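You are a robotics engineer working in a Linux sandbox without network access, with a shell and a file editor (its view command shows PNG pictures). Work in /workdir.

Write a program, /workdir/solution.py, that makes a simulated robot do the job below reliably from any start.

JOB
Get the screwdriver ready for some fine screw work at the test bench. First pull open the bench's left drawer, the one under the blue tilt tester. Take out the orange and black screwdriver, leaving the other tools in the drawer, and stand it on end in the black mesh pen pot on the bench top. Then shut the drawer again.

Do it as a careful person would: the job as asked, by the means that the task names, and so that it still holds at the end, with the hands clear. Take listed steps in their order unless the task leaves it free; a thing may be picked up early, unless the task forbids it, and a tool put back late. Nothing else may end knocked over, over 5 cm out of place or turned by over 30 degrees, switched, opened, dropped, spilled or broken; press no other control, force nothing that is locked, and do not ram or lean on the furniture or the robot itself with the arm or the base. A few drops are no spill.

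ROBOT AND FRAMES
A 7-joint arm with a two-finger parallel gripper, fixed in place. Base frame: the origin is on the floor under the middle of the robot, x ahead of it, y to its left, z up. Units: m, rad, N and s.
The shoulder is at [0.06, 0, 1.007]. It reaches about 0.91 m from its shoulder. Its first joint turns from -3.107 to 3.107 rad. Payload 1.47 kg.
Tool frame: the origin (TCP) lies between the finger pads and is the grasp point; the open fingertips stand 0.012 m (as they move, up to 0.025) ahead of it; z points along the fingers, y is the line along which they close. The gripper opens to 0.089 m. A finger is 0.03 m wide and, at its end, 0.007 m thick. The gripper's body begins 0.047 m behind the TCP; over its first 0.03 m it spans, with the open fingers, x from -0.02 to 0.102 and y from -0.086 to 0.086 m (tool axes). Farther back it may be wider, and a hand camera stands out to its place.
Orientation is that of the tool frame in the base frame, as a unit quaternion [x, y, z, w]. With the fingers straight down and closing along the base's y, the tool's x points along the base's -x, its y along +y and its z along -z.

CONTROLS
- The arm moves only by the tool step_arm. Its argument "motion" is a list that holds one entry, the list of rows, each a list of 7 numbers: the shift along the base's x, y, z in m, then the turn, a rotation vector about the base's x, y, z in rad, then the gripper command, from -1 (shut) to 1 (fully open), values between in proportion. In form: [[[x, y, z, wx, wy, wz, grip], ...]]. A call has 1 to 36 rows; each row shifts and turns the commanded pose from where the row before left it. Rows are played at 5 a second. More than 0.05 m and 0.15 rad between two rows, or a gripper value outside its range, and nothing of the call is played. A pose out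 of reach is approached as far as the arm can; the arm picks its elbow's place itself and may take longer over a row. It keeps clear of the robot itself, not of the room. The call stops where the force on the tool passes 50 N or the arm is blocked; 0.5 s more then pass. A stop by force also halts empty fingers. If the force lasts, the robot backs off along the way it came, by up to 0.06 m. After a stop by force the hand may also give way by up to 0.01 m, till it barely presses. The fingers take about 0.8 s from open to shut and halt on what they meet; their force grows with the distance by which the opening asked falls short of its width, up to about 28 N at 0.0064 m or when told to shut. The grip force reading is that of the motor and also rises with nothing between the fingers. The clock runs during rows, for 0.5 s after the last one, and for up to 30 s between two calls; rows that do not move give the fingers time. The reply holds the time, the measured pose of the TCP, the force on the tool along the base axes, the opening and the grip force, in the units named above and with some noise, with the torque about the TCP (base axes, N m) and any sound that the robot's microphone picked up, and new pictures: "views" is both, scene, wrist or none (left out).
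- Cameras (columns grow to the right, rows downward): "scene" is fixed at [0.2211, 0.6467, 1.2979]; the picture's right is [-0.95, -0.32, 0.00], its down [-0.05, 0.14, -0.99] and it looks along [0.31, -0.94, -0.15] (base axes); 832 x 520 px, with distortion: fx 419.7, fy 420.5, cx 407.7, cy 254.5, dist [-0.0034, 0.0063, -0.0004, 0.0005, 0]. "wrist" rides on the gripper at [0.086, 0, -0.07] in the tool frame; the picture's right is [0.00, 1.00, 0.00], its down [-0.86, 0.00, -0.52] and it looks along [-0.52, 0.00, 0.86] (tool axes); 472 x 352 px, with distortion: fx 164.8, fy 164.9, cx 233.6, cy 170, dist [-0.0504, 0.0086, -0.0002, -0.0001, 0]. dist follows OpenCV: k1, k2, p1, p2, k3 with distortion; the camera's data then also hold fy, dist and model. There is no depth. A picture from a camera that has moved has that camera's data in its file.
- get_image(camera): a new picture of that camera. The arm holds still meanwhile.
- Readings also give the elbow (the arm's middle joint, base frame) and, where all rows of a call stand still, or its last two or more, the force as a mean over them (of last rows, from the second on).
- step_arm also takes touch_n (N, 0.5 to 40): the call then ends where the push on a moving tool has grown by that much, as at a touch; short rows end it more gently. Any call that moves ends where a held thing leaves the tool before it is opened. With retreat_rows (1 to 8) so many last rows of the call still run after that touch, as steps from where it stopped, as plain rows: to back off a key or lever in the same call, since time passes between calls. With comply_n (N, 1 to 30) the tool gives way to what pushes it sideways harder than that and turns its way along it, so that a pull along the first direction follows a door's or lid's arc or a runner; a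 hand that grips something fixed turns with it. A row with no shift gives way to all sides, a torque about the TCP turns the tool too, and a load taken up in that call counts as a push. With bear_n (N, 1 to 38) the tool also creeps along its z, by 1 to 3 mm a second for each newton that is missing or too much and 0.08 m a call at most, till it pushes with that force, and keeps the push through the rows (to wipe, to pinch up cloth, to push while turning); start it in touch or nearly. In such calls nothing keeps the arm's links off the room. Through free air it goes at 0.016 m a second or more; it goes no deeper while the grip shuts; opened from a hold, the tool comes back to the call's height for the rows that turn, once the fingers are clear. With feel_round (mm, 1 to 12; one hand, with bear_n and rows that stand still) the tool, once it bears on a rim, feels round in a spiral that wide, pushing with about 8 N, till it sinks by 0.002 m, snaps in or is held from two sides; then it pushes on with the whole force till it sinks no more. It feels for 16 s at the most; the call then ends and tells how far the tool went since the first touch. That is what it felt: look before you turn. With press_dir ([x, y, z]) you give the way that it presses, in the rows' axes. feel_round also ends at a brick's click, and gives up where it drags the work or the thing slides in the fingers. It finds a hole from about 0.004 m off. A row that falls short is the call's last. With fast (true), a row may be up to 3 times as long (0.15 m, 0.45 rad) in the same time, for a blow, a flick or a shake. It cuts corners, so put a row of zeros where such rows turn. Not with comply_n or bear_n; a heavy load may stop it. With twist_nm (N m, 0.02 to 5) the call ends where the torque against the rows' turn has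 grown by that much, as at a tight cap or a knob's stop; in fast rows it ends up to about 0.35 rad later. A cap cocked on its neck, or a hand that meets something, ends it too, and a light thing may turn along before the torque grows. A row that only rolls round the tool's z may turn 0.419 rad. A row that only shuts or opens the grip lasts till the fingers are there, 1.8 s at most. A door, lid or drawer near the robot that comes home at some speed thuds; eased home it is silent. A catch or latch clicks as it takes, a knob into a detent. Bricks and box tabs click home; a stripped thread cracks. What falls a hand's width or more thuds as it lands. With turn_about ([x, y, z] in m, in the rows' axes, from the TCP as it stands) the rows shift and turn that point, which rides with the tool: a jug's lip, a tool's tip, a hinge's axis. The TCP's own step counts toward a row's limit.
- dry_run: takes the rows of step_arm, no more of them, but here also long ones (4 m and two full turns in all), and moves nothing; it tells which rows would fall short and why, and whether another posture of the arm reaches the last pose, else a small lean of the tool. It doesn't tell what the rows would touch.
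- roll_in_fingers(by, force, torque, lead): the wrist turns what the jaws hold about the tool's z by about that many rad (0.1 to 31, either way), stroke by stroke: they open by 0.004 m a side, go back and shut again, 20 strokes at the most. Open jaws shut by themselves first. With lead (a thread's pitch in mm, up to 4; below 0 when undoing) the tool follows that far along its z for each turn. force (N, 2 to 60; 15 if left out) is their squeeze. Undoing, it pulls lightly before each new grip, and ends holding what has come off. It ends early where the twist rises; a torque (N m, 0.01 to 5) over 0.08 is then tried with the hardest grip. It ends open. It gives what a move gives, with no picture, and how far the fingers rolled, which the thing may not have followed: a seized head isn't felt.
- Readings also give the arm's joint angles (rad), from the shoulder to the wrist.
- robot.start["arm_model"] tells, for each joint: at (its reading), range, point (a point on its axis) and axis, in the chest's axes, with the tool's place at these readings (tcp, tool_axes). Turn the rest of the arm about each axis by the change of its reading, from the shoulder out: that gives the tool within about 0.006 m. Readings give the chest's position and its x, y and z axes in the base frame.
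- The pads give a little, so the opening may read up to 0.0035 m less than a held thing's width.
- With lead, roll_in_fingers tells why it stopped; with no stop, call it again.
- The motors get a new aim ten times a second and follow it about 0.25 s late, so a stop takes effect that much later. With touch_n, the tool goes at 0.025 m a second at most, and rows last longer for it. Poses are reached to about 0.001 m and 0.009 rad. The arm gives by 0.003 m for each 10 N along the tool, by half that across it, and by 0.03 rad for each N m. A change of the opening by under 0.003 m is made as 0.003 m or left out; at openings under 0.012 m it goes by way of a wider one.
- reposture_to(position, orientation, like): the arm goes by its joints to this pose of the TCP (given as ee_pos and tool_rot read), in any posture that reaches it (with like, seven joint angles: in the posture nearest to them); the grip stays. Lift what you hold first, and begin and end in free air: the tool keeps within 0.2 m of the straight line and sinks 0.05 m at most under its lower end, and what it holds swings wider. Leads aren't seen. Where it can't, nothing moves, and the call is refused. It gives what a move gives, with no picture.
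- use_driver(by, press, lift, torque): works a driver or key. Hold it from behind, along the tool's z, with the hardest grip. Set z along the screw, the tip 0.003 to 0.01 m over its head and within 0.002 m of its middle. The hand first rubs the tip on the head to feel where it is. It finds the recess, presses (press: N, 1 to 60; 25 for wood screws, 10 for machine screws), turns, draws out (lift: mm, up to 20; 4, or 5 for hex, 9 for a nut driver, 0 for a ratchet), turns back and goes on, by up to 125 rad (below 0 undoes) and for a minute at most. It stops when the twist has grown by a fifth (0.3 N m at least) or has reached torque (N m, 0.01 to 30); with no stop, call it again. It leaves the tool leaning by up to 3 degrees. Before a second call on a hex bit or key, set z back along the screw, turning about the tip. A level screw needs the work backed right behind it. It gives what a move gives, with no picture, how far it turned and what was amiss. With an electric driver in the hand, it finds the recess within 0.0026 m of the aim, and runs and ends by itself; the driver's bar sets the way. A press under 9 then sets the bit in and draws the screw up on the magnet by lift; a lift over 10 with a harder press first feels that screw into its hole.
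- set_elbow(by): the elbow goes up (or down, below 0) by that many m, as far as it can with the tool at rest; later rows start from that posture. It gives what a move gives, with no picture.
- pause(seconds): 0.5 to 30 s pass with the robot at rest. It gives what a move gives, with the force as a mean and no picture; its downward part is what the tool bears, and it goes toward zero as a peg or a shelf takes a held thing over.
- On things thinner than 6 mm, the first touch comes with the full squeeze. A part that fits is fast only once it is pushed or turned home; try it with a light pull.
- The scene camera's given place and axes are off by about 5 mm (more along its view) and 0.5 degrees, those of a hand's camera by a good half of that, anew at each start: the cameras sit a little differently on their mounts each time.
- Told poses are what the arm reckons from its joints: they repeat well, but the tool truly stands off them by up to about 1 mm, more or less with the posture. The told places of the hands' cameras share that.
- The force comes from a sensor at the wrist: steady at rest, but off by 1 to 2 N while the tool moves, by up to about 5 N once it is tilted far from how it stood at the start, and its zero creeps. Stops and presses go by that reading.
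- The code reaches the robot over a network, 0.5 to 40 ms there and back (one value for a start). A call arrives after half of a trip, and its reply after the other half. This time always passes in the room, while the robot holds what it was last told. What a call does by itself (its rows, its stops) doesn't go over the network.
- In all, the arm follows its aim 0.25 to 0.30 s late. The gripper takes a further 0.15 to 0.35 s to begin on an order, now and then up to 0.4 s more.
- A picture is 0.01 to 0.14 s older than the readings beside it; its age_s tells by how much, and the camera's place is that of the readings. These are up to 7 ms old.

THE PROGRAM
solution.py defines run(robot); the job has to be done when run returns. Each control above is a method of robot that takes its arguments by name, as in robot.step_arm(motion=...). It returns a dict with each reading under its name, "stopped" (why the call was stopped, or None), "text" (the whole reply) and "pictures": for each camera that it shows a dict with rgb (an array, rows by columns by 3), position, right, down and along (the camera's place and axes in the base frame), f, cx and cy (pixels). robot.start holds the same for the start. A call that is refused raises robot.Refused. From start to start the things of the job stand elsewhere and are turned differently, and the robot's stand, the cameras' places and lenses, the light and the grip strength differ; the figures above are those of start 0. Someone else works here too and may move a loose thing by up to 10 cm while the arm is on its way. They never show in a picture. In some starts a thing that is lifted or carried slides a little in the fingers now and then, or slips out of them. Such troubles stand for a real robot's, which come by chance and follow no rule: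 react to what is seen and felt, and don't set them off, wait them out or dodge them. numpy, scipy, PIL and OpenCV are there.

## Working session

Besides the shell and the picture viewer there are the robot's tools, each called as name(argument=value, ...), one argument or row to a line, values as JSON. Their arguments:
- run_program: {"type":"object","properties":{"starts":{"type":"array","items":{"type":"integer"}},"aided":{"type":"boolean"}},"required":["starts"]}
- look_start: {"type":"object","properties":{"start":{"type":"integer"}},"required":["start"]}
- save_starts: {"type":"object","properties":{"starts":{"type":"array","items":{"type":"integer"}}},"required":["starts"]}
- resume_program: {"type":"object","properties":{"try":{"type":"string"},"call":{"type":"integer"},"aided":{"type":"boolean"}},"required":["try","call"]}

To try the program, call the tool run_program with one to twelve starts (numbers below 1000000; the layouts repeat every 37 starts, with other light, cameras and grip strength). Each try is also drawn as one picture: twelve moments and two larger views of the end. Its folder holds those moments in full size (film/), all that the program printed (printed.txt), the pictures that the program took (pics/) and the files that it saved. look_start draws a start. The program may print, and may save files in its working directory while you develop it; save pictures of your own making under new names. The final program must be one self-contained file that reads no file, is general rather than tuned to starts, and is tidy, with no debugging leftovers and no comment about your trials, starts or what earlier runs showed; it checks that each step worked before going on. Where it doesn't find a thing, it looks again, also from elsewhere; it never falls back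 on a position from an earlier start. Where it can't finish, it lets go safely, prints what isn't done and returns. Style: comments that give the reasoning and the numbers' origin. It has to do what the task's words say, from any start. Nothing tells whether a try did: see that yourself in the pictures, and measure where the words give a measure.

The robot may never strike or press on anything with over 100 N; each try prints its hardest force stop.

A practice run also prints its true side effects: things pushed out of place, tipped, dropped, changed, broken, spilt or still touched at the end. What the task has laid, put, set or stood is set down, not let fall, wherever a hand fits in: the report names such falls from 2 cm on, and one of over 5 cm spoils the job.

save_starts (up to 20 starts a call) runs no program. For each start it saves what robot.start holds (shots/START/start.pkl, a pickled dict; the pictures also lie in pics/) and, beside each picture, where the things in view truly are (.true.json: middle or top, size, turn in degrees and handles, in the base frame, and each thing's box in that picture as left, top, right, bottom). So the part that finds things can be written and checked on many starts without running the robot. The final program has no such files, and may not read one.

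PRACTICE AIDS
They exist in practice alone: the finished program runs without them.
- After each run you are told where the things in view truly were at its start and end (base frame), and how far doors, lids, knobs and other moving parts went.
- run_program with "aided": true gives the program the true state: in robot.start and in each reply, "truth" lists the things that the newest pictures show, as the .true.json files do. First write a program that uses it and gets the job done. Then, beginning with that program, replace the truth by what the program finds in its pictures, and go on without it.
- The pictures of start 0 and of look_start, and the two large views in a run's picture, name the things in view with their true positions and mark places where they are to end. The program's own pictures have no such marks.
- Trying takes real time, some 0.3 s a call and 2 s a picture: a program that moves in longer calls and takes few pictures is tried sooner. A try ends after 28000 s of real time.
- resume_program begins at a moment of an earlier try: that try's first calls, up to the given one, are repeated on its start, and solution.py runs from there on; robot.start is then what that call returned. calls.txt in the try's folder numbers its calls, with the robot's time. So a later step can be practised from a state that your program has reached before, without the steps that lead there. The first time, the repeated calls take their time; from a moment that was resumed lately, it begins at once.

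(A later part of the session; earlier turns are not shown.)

run_program(
  starts=[50,51,52,53,54,55,56,57,58,59,60,61],
)

```text
start 50: the program ran to its end; ended at 280 s after 138 calls; force stops 0; side effects: none; picture: runs/022_start50/film.png
truly, at the start (base frame, m): left test bench drawer middle [0.235, -0.799, 0.778], slid to 0.0 (shut 0.0, open 0.415); pen pot middle [0.08, -0.635, 0.949], turned -90.0 degrees
truly, at the end (base frame, m): left test bench drawer middle [0.235, -0.799, 0.778], slid to -0.0 (shut 0.0, open 0.415); cross screwdriver middle [0.079, -0.634, 1.005], turned 104.0 degrees; pen pot middle [0.08, -0.635, 0.949], turned -90.0 degrees; return key middle [0.415, -0.706, 0.943], slid to -0.0 (shut 0.0, open 0.005); gauge power switch middle [0.0, -0.706, 0.95], turned to -7.0 degrees (shut -7.0, open 7.0); start key middle [0.475, -0.706, 0.943], slid to -0.0 (shut 0.0, open 0.005); tilt plate middle [0.333, -0.82, 0.978], turned to -0.0 degrees (shut 0.0, open 45.0); tilt tester power switch middle [0.535, -0.706, 0.945], turned to -7.0 degrees (shut -7.0, open 7.0); zero key middle [-0.095, -0.706, 0.948], slid to -0.0 (shut 0.0, open 0.005)
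truly, parts that move: left test bench drawer slides from 0 (shut) to 415 (open) mm: 0 at the start, 0 to 415 on the way, -0 at the end; return key slides from 0 (shut) to 5 (open) mm: -0 at the start, -0 to -0 on the way, -0 at the end; start key slides from 0 (shut) to 5 (open) mm: -0 at the start, -0 to -0 on the way, -0 at the end; tilt tester power switch turns from -7 (shut) to 7 (open) degrees: -7 at the start, -7 to -7 on the way, -7 at the end; tilt plate turns from 0 (shut) to 45 (open) degrees: -0 at the start, -0 to -0 on the way, -0 at the end; gauge power switch turns from -7 (shut) to 7 (open) degrees: -7 at the start, -7 to -7 on the way, -7 at the end; zero key slides from 0 (shut) to 5 (open) mm: -0 at the start, -0 to -0 on the way, -0 at the end; gauge pad slides from 0 (shut) to 20 (open) mm: -0 at the start, -0 to -0 on the way, -0 at the end

start 51: the program ran to its end; ended at 288 s after 140 calls; force stops 0; side effects: none; picture: runs/022_start51/film.png
truly, at the start (base frame, m): left test bench drawer middle [0.799, 0.135, 0.778], slid to 0.0 (shut 0.0, open 0.415); pen pot middle [0.635, -0.02, 0.949], turned 0.0 degrees; gauge power switch middle [0.706, -0.1, 0.95], turned to -7.0 degrees (shut -7.0, open 7.0)
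truly, at the end (base frame, m): left test bench drawer middle [0.799, 0.135, 0.778], slid to -0.0 (shut 0.0, open 0.415); cross screwdriver middle [0.631, -0.022, 1.005], turned 165.0 degrees; pen pot middle [0.635, -0.02, 0.949], turned 0.0 degrees; return key middle [0.706, 0.315, 0.943], slid to -0.0 (shut 0.0, open 0.005); gauge power switch middle [0.706, -0.1, 0.95], turned to -7.0 degrees (shut -7.0, open 7.0); start key middle [0.706, 0.375, 0.943], slid to -0.0 (shut 0.0, open 0.005); tilt plate middle [0.82, 0.233, 0.978], turned to -0.0 degrees (shut 0.0, open 45.0); tilt tester power switch middle [0.706, 0.435, 0.945], turned to -7.0 degrees (shut -7.0, open 7.0); zero key middle [0.706, -0.195, 0.948], slid to -0.0 (shut 0.0, open 0.005)
truly, parts that move: left test bench drawer slides from 0 (shut) to 415 (open) mm: 0 at the start, 0 to 414.1 on the way, -0 at the end; gauge power switch turns from -7 (shut) to 7 (open) degrees: -7 at the start, -7 to -7 on the way, -7 at the end; return key slides from 0 (shut) to 5 (open) mm: -0 at the start, -0 to -0 on the way, -0 at the end; start key slides from 0 (shut) to 5 (open) mm: -0 at the start, -0 to -0 on the way, -0 at the end; tilt tester power switch turns from -7 (shut) to 7 (open) degrees: -7 at the start, -7 to -7 on the way, -7 at the end; tilt plate turns from 0 (shut) to 45 (open) degrees: -0 at the start, -0 to -0 on the way, -0 at the end; zero key slides from 0 (shut) to 5 (open) mm: -0 at the start, -0 to -0 on the way, -0 at the end; gauge pad slides from 0 (shut) to 20 (open) mm: -0 at the start, -0 to -0 on the way, -0 at the end

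start 52: the program ran to its end; ended at 206 s after 92 calls; force stops 0; side effects: none; picture: runs/022_start52/film.png
truly, at the start (base frame, m): left test bench drawer middle [0.185, -0.849, 0.778], slid to 0.0 (shut 0.0, open 0.415); pen pot middle [0.03, -0.685, 0.949], turned -90.0 degrees
truly, at the end (base frame, m): left test bench drawer middle [0.185, -0.849, 0.778], slid to -0.0 (shut 0.0, open 0.415); cross screwdriver middle [0.033, -0.68, 1.005], turned 66.0 degrees; pen pot middle [0.03, -0.685, 0.949], turned -90.0 degrees; return key middle [0.365, -0.756, 0.943], slid to -0.0 (shut 0.0, open 0.005); gauge power switch middle [-0.05, -0.756, 0.95], turned to -7.0 degrees (shut -7.0, open 7.0); start key middle [0.425, -0.756, 0.943], slid to -0.0 (shut 0.0, open 0.005); tilt plate middle [0.283, -0.87, 0.978], turned to -0.0 degrees (shut 0.0, open 45.0); tilt tester power switch middle [0.485, -0.756, 0.945], turned to -7.0 degrees (shut -7.0, open 7.0); zero key middle [-0.145, -0.756, 0.948], slid to -0.0 (shut 0.0, open 0.005)
truly, parts that move: left test bench drawer slides from 0 (shut) to 415 (open) mm: 0 at the start, 0 to 415 on the way, -0 at the end; return key slides from 0 (shut) to 5 (open) mm: -0 at the start, -0 to -0 on the way, -0 at the end; start key slides from 0 (shut) to 5 (open) mm: -0 at the start, -0 to -0 on the way, -0 at the end; tilt tester power switch turns from -7 (shut) to 7 (open) degrees: -7 at the start, -7 to -7 on the way, -7 at the end; tilt plate turns from 0 (shut) to 45 (open) degrees: -0 at the start, -0 to -0 on the way, -0 at the end; gauge power switch turns from -7 (shut) to 7 (open) degrees: -7 at the start, -7 to -7 on the way, -7 at the end; zero key slides from 0 (shut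) to 5 (open) mm: -0 at the start, -0 to -0 on the way, -0 at the end; gauge pad slides from 0 (shut) to 20 (open) mm: -0 at the start, -0 to -0 on the way, -0 at the end

start 53: the program ran to its end; ended at 303 s after 142 calls; force stops 0; side effects: none; picture: runs/022_start53/film.png
truly, at the start (base frame, m): left test bench drawer middle [0.185, -0.899, 0.778], slid to 0.0 (shut 0.0, open 0.415); pen pot middle [0.03, -0.735, 0.949], turned -90.0 degrees; gauge power switch middle [-0.05, -0.806, 0.95], turned to -7.0 degrees (shut -7.0, open 7.0)
truly, at the end (base frame, m): left test bench drawer middle [0.185, -0.899, 0.778], slid to 0.0 (shut 0.0, open 0.415); cross screwdriver middle [0.033, -0.731, 1.005], turned 36.0 degrees; pen pot middle [0.03, -0.735, 0.949], turned -90.0 degrees; return key middle [0.365, -0.806, 0.943], slid to -0.0 (shut 0.0, open 0.005); gauge power switch middle [-0.05, -0.806, 0.95], turned to -7.0 degrees (shut -7.0, open 7.0); start key middle [0.425, -0.806, 0.943], slid to -0.0 (shut 0.0, open 0.005); tilt plate middle [0.283, -0.92, 0.978], turned to -0.0 degrees (shut 0.0, open 45.0); tilt tester power switch middle [0.485, -0.806, 0.945], turned to -7.0 degrees (shut -7.0, open 7.0); zero key middle [-0.145, -0.806, 0.948], slid to -0.0 (shut 0.0, open 0.005)
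truly, parts that move: left test bench drawer slides from 0 (shut) to 415 (open) mm: 0 at the start, 0 to 415 on the way, 0 at the end; gauge power switch turns from -7 (shut) to 7 (open) degrees: -7 at the start, -7 to -7 on the way, -7 at the end; return key slides from 0 (shut) to 5 (open) mm: -0 at the start, -0 to -0 on the way, -0 at the end; start key slides from 0 (shut) to 5 (open) mm: -0 at the start, -0 to -0 on the way, -0 at the end; tilt tester power switch turns from -7 (shut) to 7 (open) degrees: -7 at the start, -7 to -7 on the way, -7 at the end; tilt plate turns from 0 (shut) to 45 (open) degrees: -0 at the start, -0 to -0 on the way, -0 at the end; zero key slides from 0 (shut) to 5 (open) mm: -0 at the start, -0 to -0 on the way, -0 at the end; gauge pad slides from 0 (shut) to 20 (open) mm: -0 at the start, -0 to -0 on the way, -0 at the end

start 54: the program ran to its end; ended at 211 s after 97 calls; force stops 0; side effects: none; picture: runs/022_start54/film.png
truly, at the start (base frame, m): left test bench drawer middle [0.767, -0.504, 0.778], slid to 0.0 (shut 0.0, open 0.415); pen pot middle [0.541, -0.498, 0.949], turned -45.0 degrees
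truly, at the end (base frame, m): left test bench drawer middle [0.767, -0.504, 0.778], slid to 0.0 (shut 0.0, open 0.415); cross screwdriver middle [0.539, -0.498, 1.005], turned 160.0 degrees; pen pot middle [0.541, -0.498, 0.949], turned -45.0 degrees; return key middle [0.828, -0.312, 0.943], slid to -0.0 (shut 0.0, open 0.005); gauge power switch middle [0.535, -0.605, 0.95], turned to -7.0 degrees (shut -7.0, open 7.0); start key middle [0.871, -0.269, 0.943], slid to -0.0 (shut 0.0, open 0.005); tilt plate middle [0.851, -0.45, 0.978], turned to -0.0 degrees (shut 0.0, open 45.0); tilt tester power switch middle [0.913, -0.227, 0.945], turned to -7.0 degrees (shut -7.0, open 7.0); zero key middle [0.468, -0.672, 0.948], slid to -0.0 (shut 0.0, open 0.005)
truly, parts that move: left test bench drawer slides from 0 (shut) to 415 (open) mm: 0 at the start, 0 to 415 on the way, 0 at the end; return key slides from 0 (shut) to 5 (open) mm: -0 at the start, -0 to -0 on the way, -0 at the end; start key slides from 0 (shut) to 5 (open) mm: -0 at the start, -0 to -0 on the way, -0 at the end; tilt tester power switch turns from -7 (shut) to 7 (open) degrees: -7 at the start, -7 to -7 on the way, -7 at the end; tilt plate turns from 0 (shut) to 45 (open) degrees: -0 at the start, -0 to -0 on the way, -0 at the end; gauge power switch turns from -7 (shut) to 7 (open) degrees: -7 at the start, -7 to -7 on the way, -7 at the end; zero key slides from 0 (shut) to 5 (open) mm: -0 at the start, -0 to -0 on the way, -0 at the end; gauge pad slides from 0 (shut) to 20 (open) mm: -0 at the start, -0 to -0 on the way, -0 at the end

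start 55: the program ran to its end; ended at 211 s after 96 calls; force stops 0; side effects: none; picture: runs/022_start55/film.png
truly, at the start (base frame, m): left test bench drawer middle [0.661, -0.469, 0.778], slid to 0.0 (shut 0.0, open 0.415); pen pot middle [0.435, -0.463, 0.949], turned -45.0 degrees
truly, at the end (base frame, m): left test bench drawer middle [0.661, -0.469, 0.778], slid to 0.0 (shut 0.0, open 0.415); cross screwdriver middle [0.434, -0.462, 1.005], turned 111.0 degrees; pen pot middle [0.435, -0.463, 0.949], turned -45.0 degrees; return key middle [0.722, -0.276, 0.943], slid to -0.0 (shut 0.0, open 0.005); gauge power switch middle [0.429, -0.57, 0.95], turned to -7.0 degrees (shut -7.0, open 7.0); start key middle [0.764, -0.234, 0.943], slid to -0.0 (shut 0.0, open 0.005); tilt plate middle [0.745, -0.415, 0.978], turned to -0.0 degrees (shut 0.0, open 45.0); tilt tester power switch middle [0.807, -0.191, 0.945], turned to -7.0 degrees (shut -7.0, open 7.0); zero key middle [0.362, -0.637, 0.948], slid to -0.0 (shut 0.0, open 0.005)
truly, parts that move: left test bench drawer slides from 0 (shut) to 415 (open) mm: 0 at the start, 0 to 415 on the way, 0 at the end; gauge power switch turns from -7 (shut) to 7 (open) degrees: -7 at the start, -7 to -7 on the way, -7 at the end; return key slides from 0 (shut) to 5 (open) mm: -0 at the start, -0 to -0 on the way, -0 at the end; start key slides from 0 (shut) to 5 (open) mm: -0 at the start, -0 to -0 on the way, -0 at the end; tilt tester power switch turns from -7 (shut) to 7 (open) degrees: -7 at the start, -7 to -7 on the way, -7 at the end; tilt plate turns from 0 (shut) to 45 (open) degrees: -0 at the start, -0 to -0 on the way, -0 at the end; zero key slides from 0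 (shut) to 5 (open) mm: -0 at the start, -0 to -0 on the way, -0 at the end; gauge pad slides from 0 (shut) to 20 (open) mm: -0 at the start, -0 to -0 on the way, -0 at the end

start 56: the program ran to its end; ended at 200 s after 93 calls; force stops 0; side effects: none; picture: runs/022_start56/film.png
truly, at the start (base frame, m): left test bench drawer middle [0.732, -0.469, 0.778], slid to 0.0 (shut 0.0, open 0.415); pen pot middle [0.521, -0.458, 0.951], turned 163.0 degrees
truly, at the end (base frame, m): left test bench drawer middle [0.732, -0.469, 0.778], slid to 0.0 (shut 0.0, open 0.415); cross screwdriver middle [0.493, -0.459, 1.005], turned 174.0 degrees; pen pot middle [0.52, -0.458, 0.951], turned 163.0 degrees; return key middle [0.793, -0.276, 0.943], slid to -0.0 (shut 0.0, open 0.005); gauge power switch middle [0.5, -0.57, 0.95], turned to -7.0 degrees (shut -7.0, open 7.0); start key middle [0.835, -0.234, 0.943], slid to -0.0 (shut 0.0, open 0.005); tilt plate middle [0.815, -0.415, 0.978], turned to -0.0 degrees (shut 0.0, open 45.0); tilt tester power switch middle [0.878, -0.191, 0.945], turned to -7.0 degrees (shut -7.0, open 7.0); zero key middle [0.432, -0.637, 0.948], slid to -0.0 (shut 0.0, open 0.005)
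truly, parts that move: left test bench drawer slides from 0 (shut) to 415 (open) mm: 0 at the start, 0 to 415 on the way, 0 at the end; return key slides from 0 (shut) to 5 (open) mm: -0 at the start, -0 to -0 on the way, -0 at the end; start key slides from 0 (shut) to 5 (open) mm: -0 at the start, -0 to -0 on the way, -0 at the end; tilt tester power switch turns from -7 (shut) to 7 (open) degrees: -7 at the start, -7 to -7 on the way, -7 at the end; tilt plate turns from 0 (shut) to 45 (open) degrees: -0 at the start, -0 to -0 on the way, -0 at the end; gauge power switch turns from -7 (shut) to 7 (open) degrees: -7 at the start, -7 to -7 on the way, -7 at the end; zero key slides from 0 (shut) to 5 (open) mm: -0 at the start, -0 to -0 on the way, -0 at the end; gauge pad slides from 0 (shut) to 20 (open) mm: -0 at the start, -0 to -0 on the way, -0 at the end

start 57: the program ran to its end; ended at 216 s after 99 calls; force stops 0; side effects: none; picture: runs/022_start57/film.png
truly, at the start (base frame, m): left test bench drawer middle [0.235, -0.899, 0.778], slid to 0.0 (shut 0.0, open 0.415); pen pot middle [0.08, -0.735, 0.949], turned -90.0 degrees
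truly, at the end (base frame, m): left test bench drawer middle [0.235, -0.899, 0.778], slid to 0.0 (shut 0.0, open 0.415); cross screwdriver middle [0.079, -0.728, 1.005], turned 66.0 degrees; pen pot middle [0.08, -0.735, 0.949], turned -90.0 degrees; return key middle [0.415, -0.806, 0.943], slid to -0.0 (shut 0.0, open 0.005); gauge power switch middle [0.0, -0.806, 0.95], turned to -7.0 degrees (shut -7.0, open 7.0); start key middle [0.475, -0.806, 0.943], slid to -0.0 (shut 0.0, open 0.005); tilt plate middle [0.333, -0.92, 0.978], turned to -0.0 degrees (shut 0.0, open 45.0); tilt tester power switch middle [0.535, -0.806, 0.945], turned to -7.0 degrees (shut -7.0, open 7.0); zero key middle [-0.095, -0.806, 0.948], slid to -0.0 (shut 0.0, open 0.005)
truly, parts that move: left test bench drawer slides from 0 (shut) to 415 (open) mm: 0 at the start, 0 to 415 on the way, 0 at the end; return key slides from 0 (shut) to 5 (open) mm: -0 at the start, -0 to -0 on the way, -0 at the end; start key slides from 0 (shut) to 5 (open) mm: -0 at the start, -0 to -0 on the way, -0 at the end; tilt tester power switch turns from -7 (shut) to 7 (open) degrees: -7 at the start, -7 to -7 on the way, -7 at the end; tilt plate turns from 0 (shut) to 45 (open) degrees: -0 at the start, -0 to -0 on the way, -0 at the end; gauge power switch turns from -7 (shut) to 7 (open) degrees: -7 at the start, -7 to -7 on the way, -7 at the end; zero key slides from 0 (shut) to 5 (open) mm: -0 at the start, -0 to -0 on the way, -0 at the end; gauge pad slides from 0 (shut) to 20 (open) mm: -0 at the start, -0 to -0 on the way, -0 at the end

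start 58: the program ran to its end; ended at 385 s after 187 calls; force stops 0; side effects: none; picture: runs/022_start58/film.png
truly, at the start (base frame, m): left test bench drawer middle [0.185, -0.899, 0.778], slid to 0.0 (shut 0.0, open 0.415); pen pot middle [0.03, -0.735, 0.949], turned -90.0 degrees
truly, at the end (base frame, m): left test bench drawer middle [0.185, -0.899, 0.778], slid to -0.0 (shut 0.0, open 0.415); cross screwdriver middle [0.031, -0.735, 1.005], turned 12.0 degrees; pen pot middle [0.03, -0.735, 0.949], turned -90.0 degrees; return key middle [0.365, -0.806, 0.943], slid to -0.0 (shut 0.0, open 0.005); start key middle [0.425, -0.806, 0.943], slid to -0.0 (shut 0.0, open 0.005); gauge power switch middle [-0.05, -0.806, 0.95], turned to -7.0 degrees (shut -7.0, open 7.0); tilt plate middle [0.283, -0.92, 0.978], turned to -0.0 degrees (shut 0.0, open 45.0); tilt tester power switch middle [0.485, -0.806, 0.945], turned to -7.0 degrees (shut -7.0, open 7.0); zero key middle [-0.145, -0.806, 0.948], slid to -0.0 (shut 0.0, open 0.005)
truly, parts that move: left test bench drawer slides from 0 (shut) to 415 (open) mm: 0 at the start, 0 to 415 on the way, -0 at the end; return key slides from 0 (shut) to 5 (open) mm: -0 at the start, -0 to -0 on the way, -0 at the end; start key slides from 0 (shut) to 5 (open) mm: -0 at the start, -0 to -0 on the way, -0 at the end; tilt tester power switch turns from -7 (shut) to 7 (open) degrees: -7 at the start, -7 to -7 on the way, -7 at the end; tilt plate turns from 0 (shut) to 45 (open) degrees: -0 at the start, -0 to -0 on the way, -0 at the end; gauge power switch turns from -7 (shut) to 7 (open) degrees: -7 at the start, -7 to -7 on the way, -7 at the end; zero key slides from 0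 (shut) to 5 (open) mm: -0 at the start, -0 to -0 on the way, -0 at the end; gauge pad slides from 0 (shut) to 20 (open) mm: -0 at the start, -0 to -0 on the way, -0 at the end

start 59: the program ran to its end; ended at 213 s after 95 calls; force stops 0; side effects: none; picture: runs/022_start59/film.png
truly, at the start (base frame, m): left test bench drawer middle [0.135, -0.849, 0.778], slid to 0.0 (shut 0.0, open 0.415); pen pot middle [-0.02, -0.685, 0.949], turned -90.0 degrees
truly, at the end (base frame, m): left test bench drawer middle [0.135, -0.849, 0.778], slid to -0.0 (shut 0.0, open 0.415); cross screwdriver middle [-0.022, -0.685, 1.005], turned 112.0 degrees; pen pot middle [-0.02, -0.685, 0.949], turned -90.0 degrees; return key middle [0.315, -0.756, 0.943], slid to -0.0 (shut 0.0, open 0.005); gauge power switch middle [-0.1, -0.756, 0.95], turned to -7.0 degrees (shut -7.0, open 7.0); start key middle [0.375, -0.756, 0.943], slid to -0.0 (shut 0.0, open 0.005); tilt plate middle [0.233, -0.87, 0.978], turned to -0.0 degrees (shut 0.0, open 45.0); tilt tester power switch middle [0.435, -0.756, 0.945], turned to -7.0 degrees (shut -7.0, open 7.0); zero key middle [-0.195, -0.756, 0.948], slid to -0.0 (shut 0.0, open 0.005)
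truly, parts that move: left test bench drawer slides from 0 (shut) to 415 (open) mm: 0 at the start, 0 to 415 on the way, -0 at the end; return key slides from 0 (shut) to 5 (open) mm: -0 at the start, -0 to -0 on the way, -0 at the end; start key slides from 0 (shut) to 5 (open) mm: -0 at the start, -0 to -0 on the way, -0 at the end; tilt tester power switch turns from -7 (shut) to 7 (open) degrees: -7 at the start, -7 to -7 on the way, -7 at the end; tilt plate turns from 0 (shut) to 45 (open) degrees: -0 at the start, -0 to -0 on the way, -0 at the end; gauge power switch turns from -7 (shut) to 7 (open) degrees: -7 at the start, -7 to -7 on the way, -7 at the end; zero key slides from 0 (shut) to 5 (open) mm: -0 at the start, -0 to -0 on the way, -0 at the end; gauge pad slides from 0 (shut) to 20 (open) mm: -0 at the start, -0 to -0 on the way, -0 at the end

start 60: the program ran to its end; ended at 204 s after 95 calls; force stops 0; side effects: none; picture: runs/022_start60/film.png
truly, at the start (base frame, m): left test bench drawer middle [0.185, -0.799, 0.778], slid to 0.0 (shut 0.0, open 0.415); pen pot middle [0.03, -0.635, 0.949], turned -90.0 degrees
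truly, at the end (base frame, m): left test bench drawer middle [0.185, -0.799, 0.778], slid to 0.0 (shut 0.0, open 0.415); cross screwdriver middle [0.026, -0.632, 1.005], turned 112.0 degrees; pen pot middle [0.03, -0.635, 0.949], turned -90.0 degrees; return key middle [0.365, -0.706, 0.943], slid to -0.0 (shut 0.0, open 0.005); start key middle [0.425, -0.706, 0.943], slid to -0.0 (shut 0.0, open 0.005); gauge power switch middle [-0.05, -0.706, 0.95], turned to -7.0 degrees (shut -7.0, open 7.0); tilt plate middle [0.283, -0.82, 0.978], turned to -0.0 degrees (shut 0.0, open 45.0); tilt tester power switch middle [0.485, -0.706, 0.945], turned to -7.0 degrees (shut -7.0, open 7.0); zero key middle [-0.145, -0.706, 0.948], slid to -0.0 (shut 0.0, open 0.005)
truly, parts that move: left test bench drawer slides from 0 (shut) to 415 (open) mm: 0 at the start, 0 to 415 on the way, 0 at the end; return key slides from 0 (shut) to 5 (open) mm: -0 at the start, -0 to -0 on the way, -0 at the end; start key slides from 0 (shut) to 5 (open) mm: -0 at the start, -0 to -0 on the way, -0 at the end; tilt tester power switch turns from -7 (shut) to 7 (open) degrees: -7 at the start, -7 to -7 on the way, -7 at the end; tilt plate turns from 0 (shut) to 45 (open) degrees: -0 at the start, -0 to -0 on the way, -0 at the end; gauge power switch turns from -7 (shut) to 7 (open) degrees: -7 at the start, -7 to -7 on the way, -7 at the end; zero key slides from 0 (shut) to 5 (open) mm: -0 at the start, -0 to -0 on the way, -0 at the end; gauge pad slides from 0 (shut) to 20 (open) mm: -0 at the start, -0 to -0 on the way, -0 at the end

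start 61: the program ran to its end; ended at 262 s after 121 calls; force stops 0; side effects: none; picture: runs/022_start61/film.png
truly, at the start (base frame, m): left test bench drawer middle [0.185, -0.899, 0.778], slid to 0.0 (shut 0.0, open 0.415); pen pot middle [0.03, -0.735, 0.949], turned -90.0 degrees
truly, at the end (base frame, m): left test bench drawer middle [0.185, -0.899, 0.778], slid to -0.0 (shut 0.0, open 0.415); cross screwdriver middle [0.032, -0.726, 1.005], turned 41.0 degrees; pen pot middle [0.03, -0.735, 0.949], turned -90.0 degrees; return key middle [0.365, -0.806, 0.943], slid to -0.0 (shut 0.0, open 0.005); gauge power switch middle [-0.05, -0.806, 0.95], turned to -7.0 degrees (shut -7.0, open 7.0); start key middle [0.425, -0.806, 0.943], slid to -0.0 (shut 0.0, open 0.005); tilt plate middle [0.283, -0.92, 0.978], turned to -0.0 degrees (shut 0.0, open 45.0); tilt tester power switch middle [0.485, -0.806, 0.945], turned to -7.0 degrees (shut -7.0, open 7.0); zero key middle [-0.145, -0.806, 0.948], slid to -0.0 (shut 0.0, open 0.005)
truly, parts that move: left test bench drawer slides from 0 (shut) to 415 (open) mm: 0 at the start, 0 to 415 on the way, -0 at the end; return key slides from 0 (shut) to 5 (open) mm: -0 at the start, -0 to -0 on the way, -0 at the end; start key slides from 0 (shut) to 5 (open) mm: -0 at the start, -0 to -0 on the way, -0 at the end; tilt tester power switch turns from -7 (shut) to 7 (open) degrees: -7 at the start, -7 to -7 on the way, -7 at the end; tilt plate turns from 0 (shut) to 45 (open) degrees: -0 at the start, -0 to -0 on the way, -0 at the end; gauge power switch turns from -7 (shut) to 7 (open) degrees: -7 at the start, -7 to -7 on the way, -7 at the end; zero key slides from 0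 (shut) to 5 (open) mm: -0 at the start, -0 to -0 on the way, -0 at the end; gauge pad slides from 0 (shut) to 20 (open) mm: -0 at the start, -0 to -0 on the way, -0 at the end
```

View /workdir/runs/022_start56/film.png

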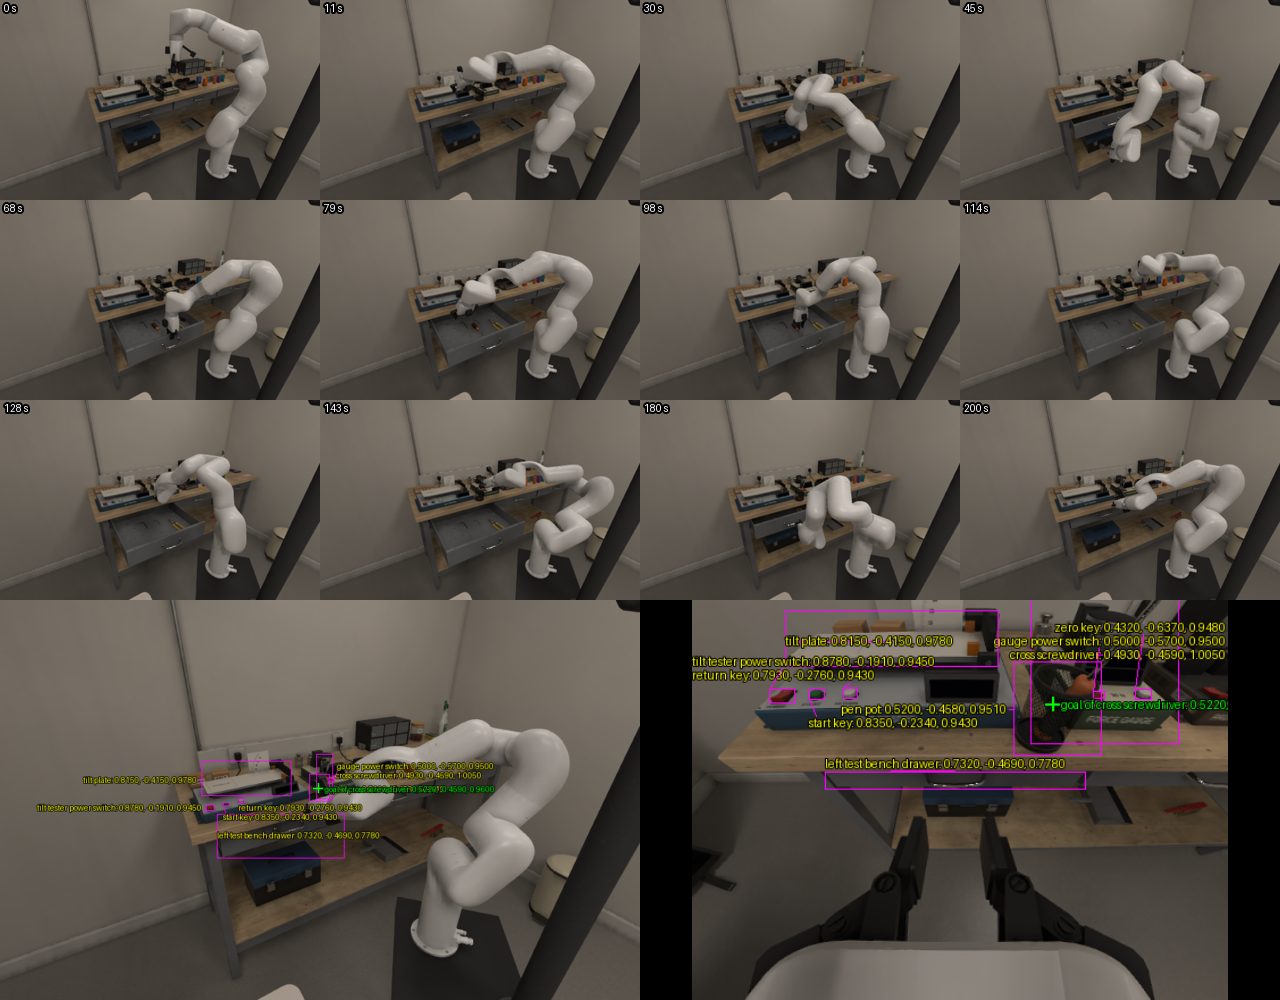

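```bash
cd /workdir; ls runs/022_start56 runs/022_start56/film; tail -22 runs/022_start58/calls.txt | cut -c1-160; for d in runs/022*; do echo $d $(grep -c 'left the tool' $d/calls.txt) $(wc -c < $d/printed.txt); done
```

```text
runs/022_start56:
calls.txt
film
film.png
pics
printed.txt
solution.py

runs/022_start56/film:
00_0s.png
01_11s.png
02_30s.png
03_45s.png
04_68s.png
05_79s.png
06_98s.png
07_114s.png
08_128s.png
09_143s.png
10_180s.png
11_200s.png
166 332.5 s step_arm
167 334.3 s reposture_to
168 335.8 s reposture_to
169 339.0 s step_arm
170 340.8 s step_arm
171 342.1 s step_arm
172 353.7 s step_arm
173 355.3 s step_arm
174 356.9 s step_arm
175 358.3 s step_arm
176 359.8 s step_arm
177 362.1 s reposture_to
178 363.8 s reposture_to
179 367.0 s step_arm
180 369.6 s step_arm
181 375.1 s step_arm
182 377.1 s step_arm
183 379.7 s step_arm
184 380.9 s step_arm
185 382.6 s reposture_to
186 384.1 s reposture_to
187 385.1 s step_arm
runs/022_start50 0 0
runs/022_start51 0 0
runs/022_start52 0 0
runs/022_start53 0 0
runs/022_start54 0 0
runs/022_start55 0 0
runs/022_start56 0 0
runs/022_start57 0 0
runs/022_start58 0 0
runs/022_start59 0 0
runs/022_start60 0 0
runs/022_start61 0 0
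```

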